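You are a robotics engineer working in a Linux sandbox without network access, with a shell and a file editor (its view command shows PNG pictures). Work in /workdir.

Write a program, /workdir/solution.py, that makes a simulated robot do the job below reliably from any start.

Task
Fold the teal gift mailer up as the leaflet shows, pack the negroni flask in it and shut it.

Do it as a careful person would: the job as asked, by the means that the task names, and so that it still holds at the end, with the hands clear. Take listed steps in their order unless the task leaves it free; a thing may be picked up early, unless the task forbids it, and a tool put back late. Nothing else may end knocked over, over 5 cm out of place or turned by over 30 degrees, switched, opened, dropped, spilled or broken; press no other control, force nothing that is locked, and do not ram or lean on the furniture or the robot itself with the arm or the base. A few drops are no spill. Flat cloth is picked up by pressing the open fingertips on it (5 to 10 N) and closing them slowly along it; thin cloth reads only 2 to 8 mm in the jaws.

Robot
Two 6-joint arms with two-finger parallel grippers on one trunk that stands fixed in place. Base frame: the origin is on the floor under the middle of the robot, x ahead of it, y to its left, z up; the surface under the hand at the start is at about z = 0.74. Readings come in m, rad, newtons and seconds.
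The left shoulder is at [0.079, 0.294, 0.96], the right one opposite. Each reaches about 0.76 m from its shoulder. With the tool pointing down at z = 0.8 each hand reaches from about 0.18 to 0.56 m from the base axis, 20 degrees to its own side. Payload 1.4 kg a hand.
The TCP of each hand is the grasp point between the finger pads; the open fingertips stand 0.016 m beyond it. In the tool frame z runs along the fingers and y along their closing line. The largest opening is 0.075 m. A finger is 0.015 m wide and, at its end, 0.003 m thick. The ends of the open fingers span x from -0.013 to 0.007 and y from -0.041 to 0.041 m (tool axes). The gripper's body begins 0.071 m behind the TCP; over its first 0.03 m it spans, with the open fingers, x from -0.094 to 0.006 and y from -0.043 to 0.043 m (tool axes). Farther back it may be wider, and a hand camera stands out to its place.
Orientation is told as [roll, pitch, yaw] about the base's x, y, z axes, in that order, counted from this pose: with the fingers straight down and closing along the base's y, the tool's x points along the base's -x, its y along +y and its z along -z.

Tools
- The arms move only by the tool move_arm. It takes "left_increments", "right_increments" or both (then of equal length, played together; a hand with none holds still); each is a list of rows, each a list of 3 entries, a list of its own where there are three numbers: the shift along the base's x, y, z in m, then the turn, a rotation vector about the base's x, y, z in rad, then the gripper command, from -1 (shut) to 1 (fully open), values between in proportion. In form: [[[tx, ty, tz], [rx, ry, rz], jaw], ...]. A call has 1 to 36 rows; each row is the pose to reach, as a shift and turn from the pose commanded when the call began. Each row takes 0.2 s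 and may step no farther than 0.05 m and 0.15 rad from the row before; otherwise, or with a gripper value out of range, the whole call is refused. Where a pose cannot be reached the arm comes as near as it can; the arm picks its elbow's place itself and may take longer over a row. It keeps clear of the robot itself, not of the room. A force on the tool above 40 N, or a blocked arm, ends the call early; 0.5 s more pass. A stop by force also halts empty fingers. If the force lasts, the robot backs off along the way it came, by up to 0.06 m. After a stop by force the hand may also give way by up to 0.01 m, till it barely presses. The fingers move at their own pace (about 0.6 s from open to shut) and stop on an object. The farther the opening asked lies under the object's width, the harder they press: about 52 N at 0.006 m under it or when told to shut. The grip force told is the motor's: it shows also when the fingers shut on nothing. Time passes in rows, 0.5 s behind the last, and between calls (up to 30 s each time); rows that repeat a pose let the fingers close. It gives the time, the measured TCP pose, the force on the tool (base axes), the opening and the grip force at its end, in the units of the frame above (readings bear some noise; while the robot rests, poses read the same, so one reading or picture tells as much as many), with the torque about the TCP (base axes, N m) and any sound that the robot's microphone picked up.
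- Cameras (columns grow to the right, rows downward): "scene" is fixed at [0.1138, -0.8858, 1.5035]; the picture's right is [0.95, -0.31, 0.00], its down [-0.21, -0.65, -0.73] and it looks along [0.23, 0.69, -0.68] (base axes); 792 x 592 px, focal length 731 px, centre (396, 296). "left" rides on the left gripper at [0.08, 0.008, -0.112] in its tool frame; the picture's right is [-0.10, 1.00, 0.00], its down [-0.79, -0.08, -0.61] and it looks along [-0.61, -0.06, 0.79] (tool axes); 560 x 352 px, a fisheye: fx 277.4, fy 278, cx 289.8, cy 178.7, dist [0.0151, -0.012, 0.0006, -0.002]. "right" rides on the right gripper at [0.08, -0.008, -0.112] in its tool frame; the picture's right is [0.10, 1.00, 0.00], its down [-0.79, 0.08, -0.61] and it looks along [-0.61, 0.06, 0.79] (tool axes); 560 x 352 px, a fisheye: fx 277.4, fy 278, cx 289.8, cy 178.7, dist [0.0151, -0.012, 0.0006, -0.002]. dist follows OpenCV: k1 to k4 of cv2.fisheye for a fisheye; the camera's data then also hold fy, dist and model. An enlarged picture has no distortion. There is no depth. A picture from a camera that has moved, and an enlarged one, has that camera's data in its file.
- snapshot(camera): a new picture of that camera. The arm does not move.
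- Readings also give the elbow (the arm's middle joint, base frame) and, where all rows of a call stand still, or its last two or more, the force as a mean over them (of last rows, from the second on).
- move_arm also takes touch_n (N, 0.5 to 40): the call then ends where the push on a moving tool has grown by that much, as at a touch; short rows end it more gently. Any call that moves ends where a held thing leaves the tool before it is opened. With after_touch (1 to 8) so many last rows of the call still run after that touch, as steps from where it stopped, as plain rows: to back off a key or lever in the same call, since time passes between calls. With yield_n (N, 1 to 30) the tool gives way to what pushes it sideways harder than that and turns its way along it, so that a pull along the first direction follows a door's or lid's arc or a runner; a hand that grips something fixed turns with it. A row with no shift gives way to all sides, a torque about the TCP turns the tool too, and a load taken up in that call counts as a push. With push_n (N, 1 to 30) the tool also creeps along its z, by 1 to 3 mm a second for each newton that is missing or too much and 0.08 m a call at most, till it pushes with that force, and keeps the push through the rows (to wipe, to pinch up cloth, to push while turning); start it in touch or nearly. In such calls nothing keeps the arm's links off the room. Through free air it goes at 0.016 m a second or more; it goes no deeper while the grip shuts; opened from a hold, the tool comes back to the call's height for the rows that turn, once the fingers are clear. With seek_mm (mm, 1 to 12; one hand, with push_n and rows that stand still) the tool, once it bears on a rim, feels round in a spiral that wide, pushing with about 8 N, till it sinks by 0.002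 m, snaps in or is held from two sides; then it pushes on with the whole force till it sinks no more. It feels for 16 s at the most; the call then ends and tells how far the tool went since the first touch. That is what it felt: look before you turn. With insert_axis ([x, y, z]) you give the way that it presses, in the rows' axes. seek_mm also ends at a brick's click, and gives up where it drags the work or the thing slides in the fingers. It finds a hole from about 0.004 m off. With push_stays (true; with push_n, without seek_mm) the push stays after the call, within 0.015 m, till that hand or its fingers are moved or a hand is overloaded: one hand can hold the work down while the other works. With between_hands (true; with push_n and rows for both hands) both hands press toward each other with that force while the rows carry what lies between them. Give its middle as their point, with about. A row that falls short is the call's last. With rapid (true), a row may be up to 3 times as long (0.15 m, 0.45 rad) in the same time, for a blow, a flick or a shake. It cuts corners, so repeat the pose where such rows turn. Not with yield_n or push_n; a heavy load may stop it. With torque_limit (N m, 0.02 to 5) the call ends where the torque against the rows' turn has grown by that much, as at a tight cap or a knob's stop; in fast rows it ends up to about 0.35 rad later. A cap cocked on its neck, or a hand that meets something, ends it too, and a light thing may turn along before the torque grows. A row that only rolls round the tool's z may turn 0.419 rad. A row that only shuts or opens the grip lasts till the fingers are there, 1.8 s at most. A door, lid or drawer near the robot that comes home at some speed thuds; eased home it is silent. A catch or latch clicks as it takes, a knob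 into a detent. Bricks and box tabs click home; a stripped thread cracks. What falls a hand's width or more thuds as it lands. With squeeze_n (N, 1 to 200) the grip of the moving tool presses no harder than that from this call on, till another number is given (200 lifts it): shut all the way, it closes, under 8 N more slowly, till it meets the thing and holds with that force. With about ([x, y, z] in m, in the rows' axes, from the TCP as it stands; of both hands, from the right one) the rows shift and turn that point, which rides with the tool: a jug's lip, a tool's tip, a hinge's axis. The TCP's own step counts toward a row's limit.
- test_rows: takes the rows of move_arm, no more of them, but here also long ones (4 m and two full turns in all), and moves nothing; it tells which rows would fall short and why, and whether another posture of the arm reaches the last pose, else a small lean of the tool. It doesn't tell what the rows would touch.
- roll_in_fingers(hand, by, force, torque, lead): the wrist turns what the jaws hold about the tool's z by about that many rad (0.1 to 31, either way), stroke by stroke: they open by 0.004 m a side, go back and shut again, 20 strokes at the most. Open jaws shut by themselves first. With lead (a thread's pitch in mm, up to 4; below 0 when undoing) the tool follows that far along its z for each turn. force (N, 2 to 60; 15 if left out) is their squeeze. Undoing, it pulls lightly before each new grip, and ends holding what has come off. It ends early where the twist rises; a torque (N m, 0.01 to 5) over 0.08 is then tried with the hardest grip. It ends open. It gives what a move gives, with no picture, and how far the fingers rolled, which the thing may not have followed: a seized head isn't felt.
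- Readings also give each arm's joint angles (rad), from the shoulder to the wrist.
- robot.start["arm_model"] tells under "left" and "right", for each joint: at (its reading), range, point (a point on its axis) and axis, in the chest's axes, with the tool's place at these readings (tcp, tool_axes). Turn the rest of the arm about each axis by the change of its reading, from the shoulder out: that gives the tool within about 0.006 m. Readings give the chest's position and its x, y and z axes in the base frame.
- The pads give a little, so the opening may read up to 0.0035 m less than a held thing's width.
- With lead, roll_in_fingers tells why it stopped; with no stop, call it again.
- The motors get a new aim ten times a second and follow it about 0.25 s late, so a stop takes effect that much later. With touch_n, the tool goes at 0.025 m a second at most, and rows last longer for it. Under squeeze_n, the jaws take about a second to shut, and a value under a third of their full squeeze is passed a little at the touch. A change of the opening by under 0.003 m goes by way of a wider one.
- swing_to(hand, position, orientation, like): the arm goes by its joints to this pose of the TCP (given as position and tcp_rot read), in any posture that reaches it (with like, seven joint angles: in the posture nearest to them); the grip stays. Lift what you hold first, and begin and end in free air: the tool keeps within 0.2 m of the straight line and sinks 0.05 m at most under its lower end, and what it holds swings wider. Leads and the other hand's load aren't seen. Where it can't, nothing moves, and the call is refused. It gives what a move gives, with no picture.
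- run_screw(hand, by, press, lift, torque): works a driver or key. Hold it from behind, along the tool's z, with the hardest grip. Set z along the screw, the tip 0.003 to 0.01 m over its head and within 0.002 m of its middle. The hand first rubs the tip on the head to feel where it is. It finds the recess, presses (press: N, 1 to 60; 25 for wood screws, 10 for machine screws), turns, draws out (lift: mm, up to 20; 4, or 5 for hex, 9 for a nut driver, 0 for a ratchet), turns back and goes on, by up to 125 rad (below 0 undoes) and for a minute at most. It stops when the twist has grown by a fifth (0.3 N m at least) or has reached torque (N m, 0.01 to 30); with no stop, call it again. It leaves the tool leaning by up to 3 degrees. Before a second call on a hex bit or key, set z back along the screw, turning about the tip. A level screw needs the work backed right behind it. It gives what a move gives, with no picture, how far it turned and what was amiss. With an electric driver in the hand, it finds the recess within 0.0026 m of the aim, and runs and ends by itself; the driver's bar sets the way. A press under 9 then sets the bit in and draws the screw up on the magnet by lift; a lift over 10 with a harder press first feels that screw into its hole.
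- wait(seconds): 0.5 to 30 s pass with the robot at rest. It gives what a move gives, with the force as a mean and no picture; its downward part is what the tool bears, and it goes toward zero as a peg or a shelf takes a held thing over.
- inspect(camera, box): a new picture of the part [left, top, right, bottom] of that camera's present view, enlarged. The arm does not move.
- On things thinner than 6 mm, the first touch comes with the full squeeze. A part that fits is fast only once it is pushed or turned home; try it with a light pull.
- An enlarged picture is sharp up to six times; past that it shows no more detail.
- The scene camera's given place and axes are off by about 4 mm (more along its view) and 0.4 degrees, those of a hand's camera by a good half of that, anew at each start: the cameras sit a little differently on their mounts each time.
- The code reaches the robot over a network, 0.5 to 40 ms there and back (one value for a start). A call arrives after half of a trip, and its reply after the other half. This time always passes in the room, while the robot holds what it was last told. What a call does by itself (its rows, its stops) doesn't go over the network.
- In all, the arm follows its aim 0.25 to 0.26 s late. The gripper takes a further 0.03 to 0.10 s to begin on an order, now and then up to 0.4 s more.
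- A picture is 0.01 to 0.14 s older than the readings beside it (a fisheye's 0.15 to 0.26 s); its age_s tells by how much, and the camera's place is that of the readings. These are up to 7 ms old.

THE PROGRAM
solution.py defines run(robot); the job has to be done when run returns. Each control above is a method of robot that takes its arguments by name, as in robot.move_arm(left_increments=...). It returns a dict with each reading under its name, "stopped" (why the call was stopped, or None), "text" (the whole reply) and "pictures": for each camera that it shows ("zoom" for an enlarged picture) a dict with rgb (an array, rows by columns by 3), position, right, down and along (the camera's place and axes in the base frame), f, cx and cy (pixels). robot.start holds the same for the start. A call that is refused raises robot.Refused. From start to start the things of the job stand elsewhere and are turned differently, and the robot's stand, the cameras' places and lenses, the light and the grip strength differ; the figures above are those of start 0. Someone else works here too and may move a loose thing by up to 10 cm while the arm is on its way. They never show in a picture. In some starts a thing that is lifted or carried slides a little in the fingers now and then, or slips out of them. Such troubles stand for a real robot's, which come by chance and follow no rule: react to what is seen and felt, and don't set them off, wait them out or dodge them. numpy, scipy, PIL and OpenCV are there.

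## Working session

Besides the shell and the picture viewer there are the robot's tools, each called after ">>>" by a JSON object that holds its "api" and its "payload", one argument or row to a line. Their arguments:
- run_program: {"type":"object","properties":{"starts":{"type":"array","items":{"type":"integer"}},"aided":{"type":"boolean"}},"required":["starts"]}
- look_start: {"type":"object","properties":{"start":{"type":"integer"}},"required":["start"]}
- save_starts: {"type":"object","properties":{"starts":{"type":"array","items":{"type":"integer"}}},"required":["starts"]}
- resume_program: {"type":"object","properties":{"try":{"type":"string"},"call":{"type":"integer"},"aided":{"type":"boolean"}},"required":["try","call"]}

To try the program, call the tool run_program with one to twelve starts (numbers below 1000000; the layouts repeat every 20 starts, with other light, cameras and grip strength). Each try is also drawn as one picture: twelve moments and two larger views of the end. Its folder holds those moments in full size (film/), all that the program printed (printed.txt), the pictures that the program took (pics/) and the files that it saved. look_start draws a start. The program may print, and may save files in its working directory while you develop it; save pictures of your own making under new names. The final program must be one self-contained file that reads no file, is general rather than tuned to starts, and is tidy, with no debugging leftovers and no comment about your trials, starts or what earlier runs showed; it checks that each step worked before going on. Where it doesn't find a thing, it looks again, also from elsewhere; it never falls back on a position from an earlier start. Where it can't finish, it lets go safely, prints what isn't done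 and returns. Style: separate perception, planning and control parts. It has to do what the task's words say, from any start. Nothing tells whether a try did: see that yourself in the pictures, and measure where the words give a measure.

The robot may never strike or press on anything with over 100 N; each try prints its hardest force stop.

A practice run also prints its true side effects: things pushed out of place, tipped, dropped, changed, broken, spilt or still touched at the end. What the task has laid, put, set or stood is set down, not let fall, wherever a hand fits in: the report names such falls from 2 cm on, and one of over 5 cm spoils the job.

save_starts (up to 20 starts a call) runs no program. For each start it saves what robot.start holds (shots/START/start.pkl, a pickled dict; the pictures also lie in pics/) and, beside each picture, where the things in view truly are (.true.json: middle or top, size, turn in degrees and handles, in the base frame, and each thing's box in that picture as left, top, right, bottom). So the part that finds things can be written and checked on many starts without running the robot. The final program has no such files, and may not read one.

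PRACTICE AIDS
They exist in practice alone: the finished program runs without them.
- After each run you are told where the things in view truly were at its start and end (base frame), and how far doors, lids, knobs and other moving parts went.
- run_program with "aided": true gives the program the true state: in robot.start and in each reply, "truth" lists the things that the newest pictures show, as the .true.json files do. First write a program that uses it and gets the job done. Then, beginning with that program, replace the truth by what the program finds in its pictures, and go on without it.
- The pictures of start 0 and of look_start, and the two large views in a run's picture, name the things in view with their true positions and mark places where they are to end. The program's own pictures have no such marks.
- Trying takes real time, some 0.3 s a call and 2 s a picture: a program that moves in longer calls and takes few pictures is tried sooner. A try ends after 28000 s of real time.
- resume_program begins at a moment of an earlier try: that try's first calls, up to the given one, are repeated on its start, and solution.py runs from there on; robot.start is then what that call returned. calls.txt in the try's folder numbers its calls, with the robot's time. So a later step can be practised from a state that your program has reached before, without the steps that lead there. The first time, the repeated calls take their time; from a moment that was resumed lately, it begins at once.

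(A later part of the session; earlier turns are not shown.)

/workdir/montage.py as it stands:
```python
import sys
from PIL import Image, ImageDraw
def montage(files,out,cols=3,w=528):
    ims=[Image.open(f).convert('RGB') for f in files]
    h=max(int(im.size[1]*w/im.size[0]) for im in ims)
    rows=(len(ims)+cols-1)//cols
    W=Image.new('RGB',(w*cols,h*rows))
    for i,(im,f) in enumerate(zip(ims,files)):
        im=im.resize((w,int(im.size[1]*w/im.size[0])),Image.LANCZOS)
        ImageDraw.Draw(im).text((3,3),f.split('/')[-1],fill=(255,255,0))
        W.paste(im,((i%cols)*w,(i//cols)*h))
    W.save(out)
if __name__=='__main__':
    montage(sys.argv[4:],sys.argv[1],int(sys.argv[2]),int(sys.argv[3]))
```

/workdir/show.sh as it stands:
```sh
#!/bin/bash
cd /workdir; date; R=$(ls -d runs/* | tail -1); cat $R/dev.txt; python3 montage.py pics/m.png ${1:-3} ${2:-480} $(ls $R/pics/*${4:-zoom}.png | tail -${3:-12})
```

>>> {"api": "resume_program", "payload": {
  "try": "061_start0",
  "call": 313,
  "aided": true
}}

```text
start 0: the program ran to its end; ended at 593 s after 44 calls; force stops 0; side effects: gift front is still touched; gift lid is still touched; negroni does not stay where it was left; gift does not stay where it was left; picture: runs/069_start0/film.png
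truly, at the start (base frame, m): teal gift mailer middle [0.29, -0.026, 0.741], turned -94.0 degrees; negroni flask middle [0.45, 0.341, 0.753], turned 97.0 degrees; teal gift mailer inside top [0.294, -0.026, 0.743], turned -94.0 degrees; teal gift mailer left inner wall middle [0.303, 0.156, 0.741], turned to 0.0 degrees (shut 90.0, open 0.0); teal gift mailer left wall top middle [0.301, 0.126, 0.741], turned to 0.0 degrees (shut 90.0, open 0.0); teal gift mailer left outer wall middle [0.299, 0.095, 0.741], turned to -0.0 degrees (shut 90.0, open 0.0); teal gift mailer left back ear middle [0.378, 0.082, 0.741], turned to 0.0 degrees (shut 90.0, open 0.0); teal gift mailer right outer wall middle [0.282, -0.146, 0.741], turned to -0.0 degrees (shut 90.0, open 0.0); teal gift mailer right front ear middle [0.203, -0.133, 0.741], turned to -0.0 degrees (shut 90.0, open 0.0); teal gift mailer front wall middle [0.209, -0.02, 0.741], turned to 0.0 degrees (shut 90.0, open 0.0); teal gift mailer left front ear middle [0.218, 0.093, 0.741], turned to -0.0 degrees (shut 90.0, open 0.0); teal gift mailer right wall top middle [0.28, -0.177, 0.741], turned to 0.0 degrees (shut 90.0, open 0.0); teal gift mailer left lid wing middle [0.459, 0.065, 0.741], turned to 0.0 degrees (shut 90.0, open 0.0); teal gift mailer right back ear middle [0.363, -0.144, 0.741], turned to 0.0 degrees (shut 90.0, open 0.0); teal gift mailer back wall middle [0.372, -0.031, 0.741], turned to -0.0 degrees (shut 90.0, open 0.0); teal gift mailer right inner wall middle [0.278, -0.207, 0.741], turned to 0.0 degrees (shut 90.0, open 0.0)
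truly, at the end (base frame, m): teal gift mailer middle [0.37, 0.061, 0.749], turned -91.0 degrees; negroni flask middle [0.375, 0.059, 0.765], turned 2.0 degrees; teal gift mailer inside top [0.374, 0.061, 0.751], turned -91.0 degrees; teal gift mailer front wall middle [0.313, 0.063, 0.768], turned to 90.8 degrees (shut 90.0, open 0.0); teal gift mailer lid middle [0.381, 0.061, 0.852], turned to 29.2 degrees (shut 90.0, open 0.0); teal gift mailer tuck flap middle [0.324, 0.062, 0.89], turned to 56.6 degrees (shut 90.0, open 0.0); teal gift mailer right front ear middle [0.335, -0.028, 0.77], turned to 89.5 degrees (shut 90.0, open 0.0); teal gift mailer left lid wing middle [0.37, 0.154, 0.842], turned to 56.2 degrees (shut 90.0, open 0.0); teal gift mailer right inner wall middle [0.364, -0.026, 0.777], turned to 86.5 degrees (shut 90.0, open 0.0); teal gift mailer back wall middle [0.419, 0.06, 0.785], turned to 91.4 degrees (shut 90.0, open 0.0); teal gift mailer right wall top middle [0.36, -0.029, 0.804], turned to 94.0 degrees (shut 90.0, open 0.0); teal gift mailer right outer wall middle [0.364, -0.032, 0.777], turned to 89.5 degrees (shut 90.0, open 0.0); teal gift mailer left wall top middle [0.364, 0.152, 0.803], turned to 96.3 degrees (shut 90.0, open 0.0); teal gift mailer right lid wing middle [0.37, -0.037, 0.846], turned to 33.7 degrees (shut 90.0, open 0.0); teal gift mailer left inner wall middle [0.368, 0.148, 0.776], turned to 83.1 degrees (shut 90.0, open 0.0); teal gift mailer left outer wall middle [0.368, 0.155, 0.777], turned to 89.4 degrees (shut 90.0, open 0.0)
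truly, parts that move: teal gift mailer left inner wall turns from 90 (shut) to 0 (open) degrees: 0 at the start, 0 to 91 on the way, 83.1 at the end; teal gift mailer left wall top turns from 90 (shut) to 0 (open) degrees: 0 at the start, 0 to 96.3 on the way, 96.3 at the end; teal gift mailer left outer wall turns from 90 (shut) to 0 (open) degrees: -0 at the start, -0 to 89.5 on the way, 89.4 at the end; teal gift mailer left back ear turns from 90 (shut) to 0 (open) degrees: 0 at the start, 0 to 89.4 on the way, 89.4 at the end; teal gift mailer right outer wall turns from 90 (shut) to 0 (open) degrees: -0 at the start, -0 to 89.5 on the way, 89.5 at the end; teal gift mailer right front ear turns from 90 (shut) to 0 (open) degrees: -0 at the start, -0 to 89.5 on the way, 89.5 at the end; teal gift mailer front wall turns from 90 (shut) to 0 (open) degrees: 0 at the start, 0 to 90.8 on the way, 90.8 at the end; teal gift mailer left front ear turns from 90 (shut) to 0 (open) degrees: -0 at the start, -0 to 89.5 on the way, 89.5 at the end
```

```bash
cd /workdir; ./show.sh 3 480 6 '[tm]'
```

```text
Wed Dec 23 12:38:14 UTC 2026
314 start | lid=-1.5 front=91 back=85 Rtop=83 Ltop=88 Rinner=96 Linner=91 Router=90 Rwing=-1.3 Rbear=89 Rfear=90 Louter=90 @-1,1,1
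317 grip l[-0.5 0.8 -0.2] | Lbear=89 Lwing=-1.0 @-2,-0,-1 z0.743 tilt2
318 carry | @-4,-1,-0
== checkpoint 318
321 pinch [0.0022, 0.0022] l[ 0.7 -1.5 -2.5] r[1.4 1.1 2.2] | Lwing=0.3 Rwing=0.3 lid=2.0 @0,0,-0
322 LF[-2 2 -1] RF[-4 -3 4] l[-1.9 2.3 -2.7] r[-1.1 -0.7 2.3] | Lwing=84 Rwing=86 lid=3.4 @-4,1,1 z0.743 tilt2
324 rel | Lwing=47 Rwing=48 lid=1.3 @0,4,-0
327 pinch 2.2 l[ 1. 0.2 -2.6] | flap=2.4 lid=-0.6 @0,0,-0
328 sq 0.0143 LF[0 4 5] RF[-5 -2 1] r[2.3 0.8 0.1] | Rwing=30 flap=4.2 lid=-2.2 @-4,4,1
330 out | Rwing=37 @-4,3,1
331 rel | flap=1.0 @-4,2,1
334 pinch 2.2 r[-1.9 -1.5 0.3] | flap=2.9 lid=-0.2 @-3,3,-0
335 sq 0.0146 LF[-4 14 8] RF[-4 -9 2] l[ 0.3 16.2 -3.9] | Lwing=100 flap=5.8 lid=-1.8 @-6,-5,-1 z0.743 tilt1
337 out | Lwing=60 lid=-2.8 back=84 @-6,-5,-1
== checkpoint 337
338 behind | flap=2.7 lid=-0.8 @-7,-5,-1
339 (-3, 20) LF[ 3 0 -2] RF[-2 -4 12] r[-2.3 7.4 -3.7] | flap=24 lid=2.1 @-6,-5,-1 z0.745 tilt4
340 (-3, 45) LF[ 4 1 -1] RF[-2 -4 8] r[-0.8 6.7 -5.3] | flap=50 @-7,-3,-1 z0.746 tilt4
341 (-3, 73) LF[2 1 0] RF[-1 0 7] r[ 0.6 6.3 -6.6] | flap=79 lid=0.7 @-7,-4,-1 z0.745 tilt3
343 (-2, 75) LF[3 0 0] RF[1 0 1] r[ 1.1 -1.7 5.9] | flap=57 lid=5.7 @-7,1,-0
344 (-2, 95) LF[ 4 0 -2] RF[1 0 4] r[-0.2 -2. 7.6] | flap=72 lid=4.5 @-7,1,-0
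345 (-2, 120) LF[ 4 0 -1] RF[-4 -3 8] r[ 3.4 -3.3 17.9] | flap=81 lid=2.5 @-7,1,-0
346 (-2, 120) LF[ 3 0 -1] RF[-3 -1 9] r[ 2.7 -3.4 14. ] | flap=89 @-7,1,-0
349 rel | flap=57 Lfear=90 @-7,1,-0
== checkpoint 349
350 ready | @-0,-0,-0
351 [ 44 5 146] t[-1 0 1] LF[5 1 1] RF[-1 -2 2] l[2.3 0.4 0. ] | lid=8.7 back=90 @2,-1,-1 z0.743 tilt2
352 [ 26 4 139] t[-2 0 1] LF[6 1 1] RF[-2 -3 2] l[ 6.1 -0.9 1.4] | lid=18 back=91 @1,-1,-1 z0.743 tilt2
353 [ 13 1 131] t[-3 0 0] LF[6 2 5] RF[-3 -4 2] l[11.7 -4.4 6. ] | lid=24 Lwing=58 Rinner=91 Rtop=89 Rwing=36 @1,-2,-1 z0.746 tilt5
354 [ 4 0 126] t[-7 3 0] LF[ 6 3 10] RF[-5 -2 2] l[13.2 -5.5 11.2] | lid=29 Rinner=86 Rtop=94 Ltop=96 Linner=83 @1,-2,-1 z0.748 tilt7
355 [ 0 -3 119] t[-9 4 -3] LF[10 4 18] RF[-4 -2 2] l[17.2 -7.7 13.5] | Lwing=56 Rwing=34 @-0,-2,-1 z0.749 tilt9
== checkpoint 356
FAILED [('experiment', "rep('start');M.path({1:[K(1,-40,28,95,90,0,10,36)]")] 
```

View /workdir/pics/m.png

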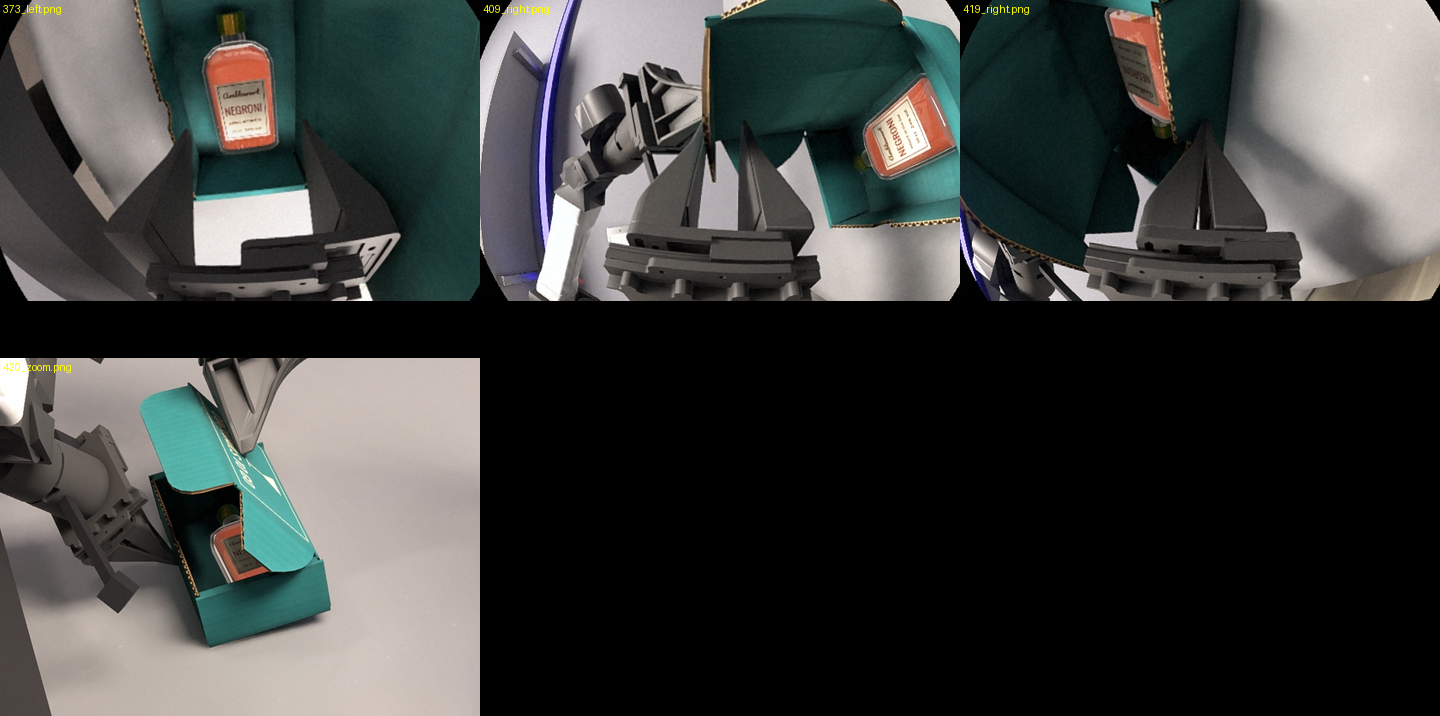

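```bash
cd /workdir && ls && wc -l src/*.py && cat src/10_geom.py src/20_arm.py
```

```text
__pycache__
a1.py
a2.py
a3.py
a4.py
a5.py
a6.py
a7.py
build.sh
cal1.pkl
dry.py
geo.py
lay.pkl
lay.py
montage.py
pics
rect.py
runs
s1.py
s2.py
s3.py
s4.py
s5.py
shots
show.sh
solution.py
src
start0
t1.py
t2.py
tool.py
   84 src/10_geom.py
  168 src/20_arm.py
   92 src/30_card.py
  154 src/40_see.py
  207 src/60_ctl.py
   31 src/base0.py
   64 src/card0.py
   39 src/dev.py
   31 src/e1.py
   34 src/e2.py
   22 src/e3.py
   18 src/e4.py
   20 src/e5.py
    2 src/e6.py
   10 src/e7.py
  169 src/p.py
   55 src/q.py
   29 src/x.py
 1229 total
import pickle
import re
import time

import cv2
import numpy as np
from scipy.spatial import ConvexHull
from scipy.spatial.transform import Rotation

# =============================================================================
# Geometry
# =============================================================================

MM = 0.001
DEG = np.pi / 180
TABLE_Z = 0.74
LEFT, RIGHT = 1, -1
SIDES = (LEFT, RIGHT)
NAME = {LEFT: "left", RIGHT: "right"}
DOWN = np.diag([-1.0, 1.0, -1.0])


class Failed(Exception):
    """A step could not be done."""


def rotv(vector):
    return cv2.Rodrigues(np.asarray(vector, float))[0]


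def logr(matrix):
    return Rotation.from_matrix(matrix).as_rotvec()


def pose(rotation, position):
    out = np.eye(4)
    out[:3, :3] = rotation
    out[:3, 3] = position
    return out


def shift(x, y, z):
    return pose(np.eye(3), (x, y, z))


def inv(frame):
    return pose(frame[:3, :3].T, -frame[:3, :3].T @ frame[:3, 3])


def apply(frame, points):
    return np.asarray(points) @ frame[:3, :3].T + frame[:3, 3]


def delta(six):
    return pose(rotv(six[3:]), six[:3])


def undelta(frame):
    return np.r_[frame[:3, 3], logr(frame[:3, :3])]


def gap(goal, now):
    """Shift and turn, in base axes, that lead from one pose to another."""
    return np.r_[goal[:3, 3] - now[:3, 3], logr(goal[:3, :3] @ now[:3, :3].T)]


def blend(a, b, part):
    step = gap(b, a) * part
    return pose(rotv(step[3:]) @ a[:3, :3], a[:3, 3] + step[:3])


def on_table(place):
    """Frame of a thing that lies on the table at (x, y, yaw)."""
    return pose(rotv((0, 0, place[2])), (place[0], place[1], TABLE_Z))


def wrap(angle, period=2 * np.pi):
    return (angle + period / 2) % period - period / 2


def cross(a, b):
    return a[..., [1, 2, 0]] * b[..., [2, 0, 1]] - a[..., [2, 0, 1]] * b[..., [1, 2, 0]]


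# =============================================================================
# Model of an arm and its hand
# =============================================================================

TIP = shift(0, 0, 0.016)
REAL_JOINTS = [0, 1, 3, 4, 5, 6]


class ArmModel:
    """Kinematics as read from the motors, and as corrected by the cameras.

    The correction holds: joint zeros (6), sag of the joints under gravity (6),
    seat of the arm (6) and seat of the hand's camera (6).
    """

    SPREAD = np.r_[[0.02, 0.03, 0.03, 0.05, 0.05, 0.05], [1e-5, 0.002, 0.003, 0.02, 0.02, 0.02],
                   [0.012] * 3, [0.025] * 3, [0.002] * 3, [0.004] * 3]

    def __init__(self, start, side):
        given = start["arm_model"][NAME[side]]
        chest = pose(np.array(start["chest axes"]).T, start["chest position"])
        self.side = side
        self.rest = np.array(given["at"])[REAL_JOINTS]
        self.low, self.high = np.array(given["range"])[REAL_JOINTS].T
        self.points = apply(chest, given["point"])[REAL_JOINTS]
        axes = np.array(given["axis"])[REAL_JOINTS] @ chest[:3, :3].T
        self.axes = axes / np.linalg.norm(axes, axis=1)[:, None]
        self.tool = pose(rotv(logr(chest[:3, :3] @ np.array(given["tool_axes"]).T)),
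                         apply(chest, given["tcp"]))
        self.mount = inv(read_pose(start, side)) @ camera_pose(start["pictures"][NAME[side]])
        self.correction = np.zeros(len(self.SPREAD))

    def chain(self, joints):
        """Read TCP pose, and each joint's axis and a point on it."""
        turn, offset = np.eye(3), np.zeros(3)
        axes, points = np.empty((6, 3)), np.empty((6, 3))
        for i, angle in enumerate(joints - self.rest):
            axes[i] = turn @ self.axes[i]
            points[i] = turn @ self.points[i] + offset
            turn = turn @ rotv(self.axes[i] * angle)
            offset = points[i] - turn @ self.points[i]
        return pose(turn, offset) @ self.tool, axes, points

    def read_tcp(self, joints):
        return self.chain(joints)[0]

    def jacobian(self, joints):
        tcp, axes, points = self.chain(joints)
        return np.vstack([cross(axes, (tcp @ TIP)[:3, 3] - points).T, axes.T])

    def tip(self, joints, correction=None):
        """Where the end of the shut fingers truly is."""
        fix = self.correction if correction is None else correction
        tcp, axes, points = self.chain(joints)
        load = -10 * cross(axes, apply(tcp, (-0.044, 0, -0.13)) - points)[:, 2]
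        seat = shift(*self.points[0])
        return (seat @ delta(fix[12:18]) @ inv(seat)
                @ self.read_tcp(joints + fix[:6] + fix[6:12] * load) @ TIP)

    def camera(self, joints, correction=None):
        fix = self.correction if correction is None else correction
        return self.tip(joints, fix) @ inv(TIP) @ self.mount @ delta(fix[18:])

    def solve(self, goal, seed=None, forward=None):
        """Joint angles that bring the fingertips to the goal, or None."""
        forward = forward or self.tip
        if seed is None:
            way = goal[:3, 3] - self.points[0]
            swing = -self.side * np.arctan2(way[1], way[0])
            yaw = np.arctan2(-goal[0, 1] - goal[1, 0], goal[1, 1] - goal[0, 0])
            seed = [swing, 0.6, 1.6, 0.9, np.pi / 2, wrap(swing + self.side * yaw)]
        joints = np.array(seed, float)
        for _ in range(30):
            miss = gap(goal, forward(joints))
            if np.abs(miss).max() < 2e-5:
                return joints
            jac = self.jacobian(joints)
            step = jac.T @ np.linalg.solve(jac @ jac.T + 1e-5 * np.eye(6), miss)
            joints += step * min(1, 0.4 / np.abs(step).max())
        return None

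    def room(self, joints):
        """Distance (rad) from the joints' ends and from a stretched elbow."""
        if joints is None:
            return -1.0
        return min((joints - self.low).min(), (self.high - joints).min(), joints[2] - 0.4)


def read_pose(reply, side):
    turn = Rotation.from_euler("xyz", reply[NAME[side] + "_tcp_rot"]).as_matrix()
    return pose(turn @ DOWN, reply[NAME[side] + "_position"])


def camera_pose(picture):
    axes = np.array([picture["right"], picture["down"], picture["along"]]).T
    return pose(rotv(logr(axes)), picture["position"])


class Solid:
    """A convex body, with points spread along its edges."""

    def __init__(self, corners, spacing=0.004):
        self.corners = np.array(corners, float)
        hull = ConvexHull(self.corners)
        self.planes = np.unique(hull.equations.round(6), axis=0)
        points = [self.corners]
        for face, neighbours in enumerate(hull.neighbors):
            for skip, other in enumerate(neighbours):
                if other > face and hull.equations[face, :3] @ hull.equations[other, :3] < 0.999:
                    a, b = self.corners[np.delete(hull.simplices[face], skip)]
                    points.append(np.linspace(a, b, int(np.linalg.norm(b - a) / spacing) + 2)[1:-1])
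        self.points = np.vstack(points)
        self.middle = self.corners.mean(0)
        self.radius = np.linalg.norm(self.corners - self.middle, axis=1).max()

    def distance(self, points):
        return (points @ self.planes[:, :3].T + self.planes[:, 3]).max(1)

    def hides(self, eye, points, margin=0.0):
        """Which of the lines from the eye to the points pass through the body."""
        start = self.planes[:, :3] @ eye + self.planes[:, 3] - margin
        rate = (points - eye) @ self.planes[:, :3].T + 1e-12
        at = -start / rate
        return np.where(rate < 0, at, 0).max(1) < np.where(rate > 0, at, 1).min(1)


def loft(*sections, spacing=0.004):
    """Solid through rectangles (z, x0, x1, y0, y1), given in mm."""
    return Solid([np.array([x, y, z]) * MM for z, x0, x1, y0, y1 in sections
                  for x in (x0, x1) for y in (y0, y1)], spacing)


FINGER_SECTIONS = [(0, -7, 6, 0, 3), (-25, -26, 7, 0, 6.5), (-58, -50, 8, 1.5, 15),
                   (-75, -94, 8, 2.5, 20), (-85, -94, 8, 3, 21)]
FINGER = {s: [loft(*[(z, x0, x1, s * y0, s * y1) for z, x0, x1, y0, y1 in pair])
              for pair in zip(FINGER_SECTIONS, FINGER_SECTIONS[1:])] for s in SIDES}
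HAND_BODY = {
    "rail": loft((-85, -98, 12, -50, 50), (-112, -98, 12, -50, 50), spacing=0.008),
    "motor": loft((-112, -90, -14, -30, 30), (-220, -76, -12, -32, 32), spacing=0.008),
    "camera": loft((-113, 64, 100, -21, 21), (-150, 64, 100, -21, 21), spacing=0.008),
    "bracket": loft((-125, -14, 70, -12, 12), (-150, -14, 70, -12, 12), spacing=0.008)}
FULL_OPENING = 0.075


def hand_solids(tip, opening):
    """The parts of a hand: name -> (solid, frame)."""
    parts = {name: (solid, tip) for name, solid in HAND_BODY.items()}
    for s in SIDES:
        for i, solid in enumerate(FINGER[s]):
            parts["finger", s, i] = (solid, tip @ shift(0, s * opening / 2, 0))
    return parts


def clearances(these, those, within=0.02):
    """Distances of the pairs of parts that are near each other."""
    found = {}
    for name, (a, at_a) in these.items():
        middle, back = apply(at_a, a.middle), inv(at_a)
        for other, (b, at_b) in those.items():
            if np.linalg.norm(middle - apply(at_b, b.middle)) < a.radius + b.radius + within:
                b_in_a = back @ at_b
                distance = min(a.distance(apply(b_in_a, b.points)).min(),
                               b.distance(apply(inv(b_in_a), a.points)).min())
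                if distance < within:
                    found[name, other] = distance
    return found
```

```bash
cd /workdir && cat src/30_card.py src/40_see.py
```

```text
# =============================================================================
# Model of the mailer
#
# Its frame lies under the middle of its floor: u toward the lid, v to the left.
# =============================================================================

THICK = 0.0026


class Panel:
    """A stiff piece of the blank; outline and hinge are in mm, as it lies flat."""

    def __init__(self, parent, hinge, axis, outline):
        self.parent = parent
        self.hinge = np.r_[np.array(hinge) * MM, THICK / 2]
        self.axis = np.r_[axis, 0.0]
        if cv2.contourArea(np.float32(outline), True) < 0:
            outline = outline[::-1]
        self.outline = np.array(outline) * MM
        self.solid = Solid([(u, v, z) for u, v in self.outline for z in (0, THICK)])

    def covers(self, point):
        return cv2.pointPolygonTest(np.float32(self.outline / MM), tuple(point / MM), False) >= 0


def make_panels():
    def mirrored(half):
        return half + [(u, -v) for u, v in half[::-1]]

    panels = {
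        "floor": Panel(None, (0, 0), (1, 0), mirrored([(-54, 93.2), (54, 93.2)])),
        "front": Panel("floor", (-54, 0), (0, 1), mirrored(
            [(-99, 0.1), (-100.4, 5.2), (-104.2, 9.1), (-109.6, 10.5), (-109.6, 90.8), (-54, 90.8)])),
        "back": Panel("floor", (54, 0), (0, -1), mirrored([(54, 90.8), (109, 90.8)])),
        "lid": Panel("back", (109, 0), (0, -1), mirrored([(109, 83.3), (215, 83.3)])),
        "flap": Panel("lid", (213.5, 0), (0, -1), mirrored(
            [(213.5, 78.1), (244, 78.1), (251.3, 76), (258.3, 71.6), (262.6, 64.6), (264.7, 57)]))}
    ear = [(57.7, 90), (57.7, 137), (61.5, 141), (92, 141), (105.6, 117), (108, 90)]
    beside = [
        ("front ear", "front", 90, [(-u, v) for u, v in ear]),
        ("back ear", "back", 90, ear),
        ("wing", "lid", 82, [(113, 82), (114.3, 90), (117.7, 98), (125, 107.2), (138, 117.5),
                             (157.5, 129), (192.5, 129), (209.3, 82)]),
        ("outer", "floor", 93.2, [(-54.5, 93.2), (-55.8, 99), (-55.8, 149.8), (55.8, 149.8),
                                  (55.8, 99), (54.5, 93.2)]),
        ("top", "outer", 148.3, [(-51.8, 148.3), (-51.5, 155.2), (51.5, 155.2), (51.8, 148.3)]),
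        ("inner", "top", 155.2, [(-51.5, 155.2), (-48.7, 209.8), (-39, 209.8), (-37, 212.8),
                                 (-20, 212.8), (-18, 209.8), (18, 209.8), (20, 212.8), (37, 212.8),
                                 (39, 209.8), (48.7, 209.8), (51.5, 155.2)])]
    for s in SIDES:
        for name, parent, hinge, outline in beside:
            panels[name, s] = Panel(parent if parent in panels else (parent, s), (0, s * hinge),
                                    (s, 0), [(u, s * v) for u, v in outline])
    return panels


PANELS = make_panels()


def panel_frames(folds, frame=np.eye(4)):
    """Where each panel lies when the creases are folded by these angles (degrees)."""
    frames = {}
    for name, panel in PANELS.items():
        turn = rotv(panel.axis * folds.get(name, 0.0) * DEG)
        frames[name] = frames.get(panel.parent, frame) @ pose(turn, panel.hinge - turn @ panel.hinge)
    return frames


def card_solids(folds, frame):
    return {name: (PANELS[name].solid, at) for name, at in panel_frames(folds, frame).items()}


def edge_samples(panel, spacing=0.004):
    """Points along a panel's outline, each with the way out of the panel."""
    for a, b in zip(panel.outline, np.roll(panel.outline, -1, 0)):
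        length = np.linalg.norm(b - a)
        if length > 0.006 and max(abs(a[1]), abs(b[1])) < 0.211:
            count = int(length / spacing)
            for part in (np.arange(count) + 0.5) / count:
                yield a + part * (b - a), np.array([b[1] - a[1], a[0] - b[0]]) / length


def flat_outline():
    rim = [(np.r_[point, THICK], np.r_[out, 0]) for panel in PANELS.values()
           for point, out in edge_samples(panel)
           if not any(other.covers(point + 0.006 * out) for other in PANELS.values())]
    return np.array([point for point, _ in rim]), np.array([out for _, out in rim])


RIM, RIM_OUT = flat_outline()


# =============================================================================
# Perception
# =============================================================================

class View:
    """A picture with its lens; side is the hand that took it, or 0 for the scene camera."""

    def __init__(self, picture, side, joints=None):
        self.picture, self.side, self.joints = picture, side, joints
        self.rgb = np.asarray(picture["rgb"], np.float32)
        self.height, self.width = self.rgb.shape[:2]

    def project(self, points):
        """Pixels of points given in the camera's frame."""
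        lens = self.picture
        if lens.get("model") == "fisheye":
            off = np.hypot(points[:, 0], points[:, 1]) + 1e-12
            angle = np.arctan2(off, points[:, 2])
            gain = angle * np.polyval(np.r_[lens["dist"][::-1], 1], np.minimum(angle, 1.4) ** 2) / off
        else:
            gain = 1 / np.maximum(points[:, 2], 1e-3)
        return np.c_[points[:, 0] * gain * lens["f"] + lens["cx"] - 0.5,
                     points[:, 1] * gain * lens.get("fy", lens["f"]) + lens["cy"] - 0.5]

    def shows(self, pixels, border=4):
        return ((pixels > border) & (pixels < np.array([self.width, self.height]) - 1 - border)).all(-1)

    def colours(self, pixels):
        pixels = np.float32(pixels)
        return cv2.remap(self.rgb, pixels[..., 0], pixels[..., 1], cv2.INTER_LINEAR,
                         borderMode=cv2.BORDER_REPLICATE)

    def edge_normals(self, points, along, out):
        """Pixels of points on edges, and the unit ways across the edges."""
        pixels = self.project(points)
        tangent = self.project(points + 1e-4 * along) - pixels
        normals = np.c_[tangent[:, 1], -tangent[:, 0]] / (np.linalg.norm(tangent, axis=1)[:, None] + 1e-12)
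        outward = ((self.project(points + 1e-4 * out) - pixels) * normals).sum(1)
        return pixels, normals * np.where(outward < 0, -1, 1)[:, None]


def tealness(rgb):
    return (rgb[..., 1] + rgb[..., 2]) / 2 - rgb[..., 0]


def is_teal(rgb):
    return (tealness(rgb) > 0.22 * rgb[..., 1] + 4) & (rgb[..., 1] > 0.85 * rgb[..., 2])


def peaks(strength, steps):
    """Index, place and height of the highest value in each row."""
    rows = np.arange(len(strength))
    best = strength.argmax(1).clip(1, len(steps) - 2)
    a, b, c = (strength[rows, best + i] for i in (-1, 0, 1))
    fine = (0.5 * (a - c) / np.minimum(a - 2 * b + c, -1e-6)).clip(-1, 1)
    return best, steps[best] + fine * (steps[1] - steps[0]), b


def slopes(function, at, step=1e-6):
    """A vector function's value and its Jacobian."""
    value = function(at)
    return value, np.array([function(at + step * unit) - value for unit in np.eye(len(at))]).T / step


def fit_blank(view, blank, reaches=(30, 20, 10, 5, 3, 3)):
    """Fit the flat blank's frame, as the camera sees it, to the rim of the teal.

    Gives the frame and the information that the picture holds on it, or None.
    """
    for reach in reaches:
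        turn = blank[:3, :3].T
        pixels, normals = view.edge_normals(apply(blank, RIM), RIM_OUT[:, [1, 0, 2]] * (-1, 1, 0) @ turn,
                                            RIM_OUT @ turn)
        steps = np.arange(-reach - 8, reach + 8.1, 0.5)
        strip = view.colours(pixels[:, None] + normals[:, None] * steps[:, None])
        teal, light = cv2.GaussianBlur(tealness(strip), (7, 1), 1.4), strip.mean(2)
        best, offset, height = peaks((np.roll(teal, 2, 1) - np.roll(teal, -2, 1))[:, 16:-16], steps[16:-16])
        found, rows = pixels + normals * offset[:, None], np.arange(len(RIM))
        good = (height > 12) & (light[rows, best + 32] > 0.7 * light[rows, best + 8]) & view.shows(found)
        if good.sum() < 50:
            return None
        for turn in range(6):
            miss, jac = slopes(lambda x: ((view.project(apply(blank @ delta(x), RIM[good])) - found[good])
                                          * normals[good]).sum(1), np.zeros(6))
            weight = 1 / (1 + (miss / max(reach / 6 if turn > 1 else reach, 0.4)) ** 2)
            information = jac.T @ (jac * weight[:, None]) + np.diag([1e4] * 3 + [1e2] * 3)
            blank = blank @ delta(-np.linalg.solve(information, jac.T @ (weight * miss)))
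    close = np.abs(miss) < 0.8
    return (blank, information) if close.sum() > 60 and close.mean() > 0.75 else None


class Calibration:
    """Finds where the arms and cameras truly are, from views of the flat blank."""

    SCENE_SPREAD = np.r_[0.004, 0.004, 0.008, [0.006] * 3]
    ARM_PLAY = np.r_[[0.0006] * 3, [0.0025] * 3]

    def __init__(self, arms, scene_picture):
        self.arms = arms
        self.scene_given = camera_pose(scene_picture)
        self.scene_correction = np.zeros(6)
        self.sightings = []
        self.places = []

    def camera(self, view):
        if view.side:
            return self.arms[view.side].camera(view.joints)
        return self.scene_given @ delta(self.scene_correction)

    def new_place(self, place):
        """The views that follow show the blank at a place of its own."""
        self.places.append(np.array(place, float))

    def add(self, view):
        fit = fit_blank(view, inv(self.camera(view)) @ on_table(self.places[-1]))
        if fit is None:
            return False
        blank, information = fit
        doubt = np.linalg.inv(information)
        if view.side:
            tcp = inv(blank) @ inv(self.arms[view.side].mount)
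            carry = slopes(lambda x: undelta(tcp @ delta(x) @ inv(tcp)), np.zeros(6))[1] * self.ARM_PLAY
            doubt = doubt + carry @ carry.T
        self.sightings.append((view.side, view.joints, len(self.places) - 1, inv(blank),
                               np.linalg.cholesky(np.linalg.inv(doubt)).T))
        return True

    def solve(self):
        size = len(ArmModel.SPREAD)
        slots = {LEFT: np.arange(size), RIGHT: size + np.arange(size), 0: 2 * size + np.arange(6)}
        state = np.concatenate([self.arms[LEFT].correction, self.arms[RIGHT].correction,
                                self.scene_correction, *self.places])
        prior = np.r_[ArmModel.SPREAD, ArmModel.SPREAD, self.SCENE_SPREAD, [10.0] * 3 * len(self.places)] ** -2
        for turn in range(4):
            normal, pull, scores = np.diag(prior), prior * state, []
            for side, joints, place, seen, whiten in self.sightings:
                def misfit(x):
                    eye = self.arms[side].camera(joints, x[:-3]) if side else self.scene_given @ delta(x[:-3])
                    return whiten @ undelta(seen @ inv(eye) @ on_table(x[-3:]))

                used = np.r_[slots[side], 2 * size + 6 + 3 * place + np.arange(3)]
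                miss, jac = slopes(misfit, state[used])
                weight = 1 / (1 + miss @ miss / 40) if turn else 1
                normal[np.ix_(used, used)] += weight * jac.T @ jac
                pull[used] += weight * jac.T @ miss
                scores.append(miss @ miss)
            state = state - np.linalg.solve(normal, pull)
        for side in SIDES:
            self.arms[side].correction = state[slots[side]]
        self.scene_correction = state[slots[0]]
        self.places = list(state[2 * size + 6:].reshape(-1, 3))
        return scores
```

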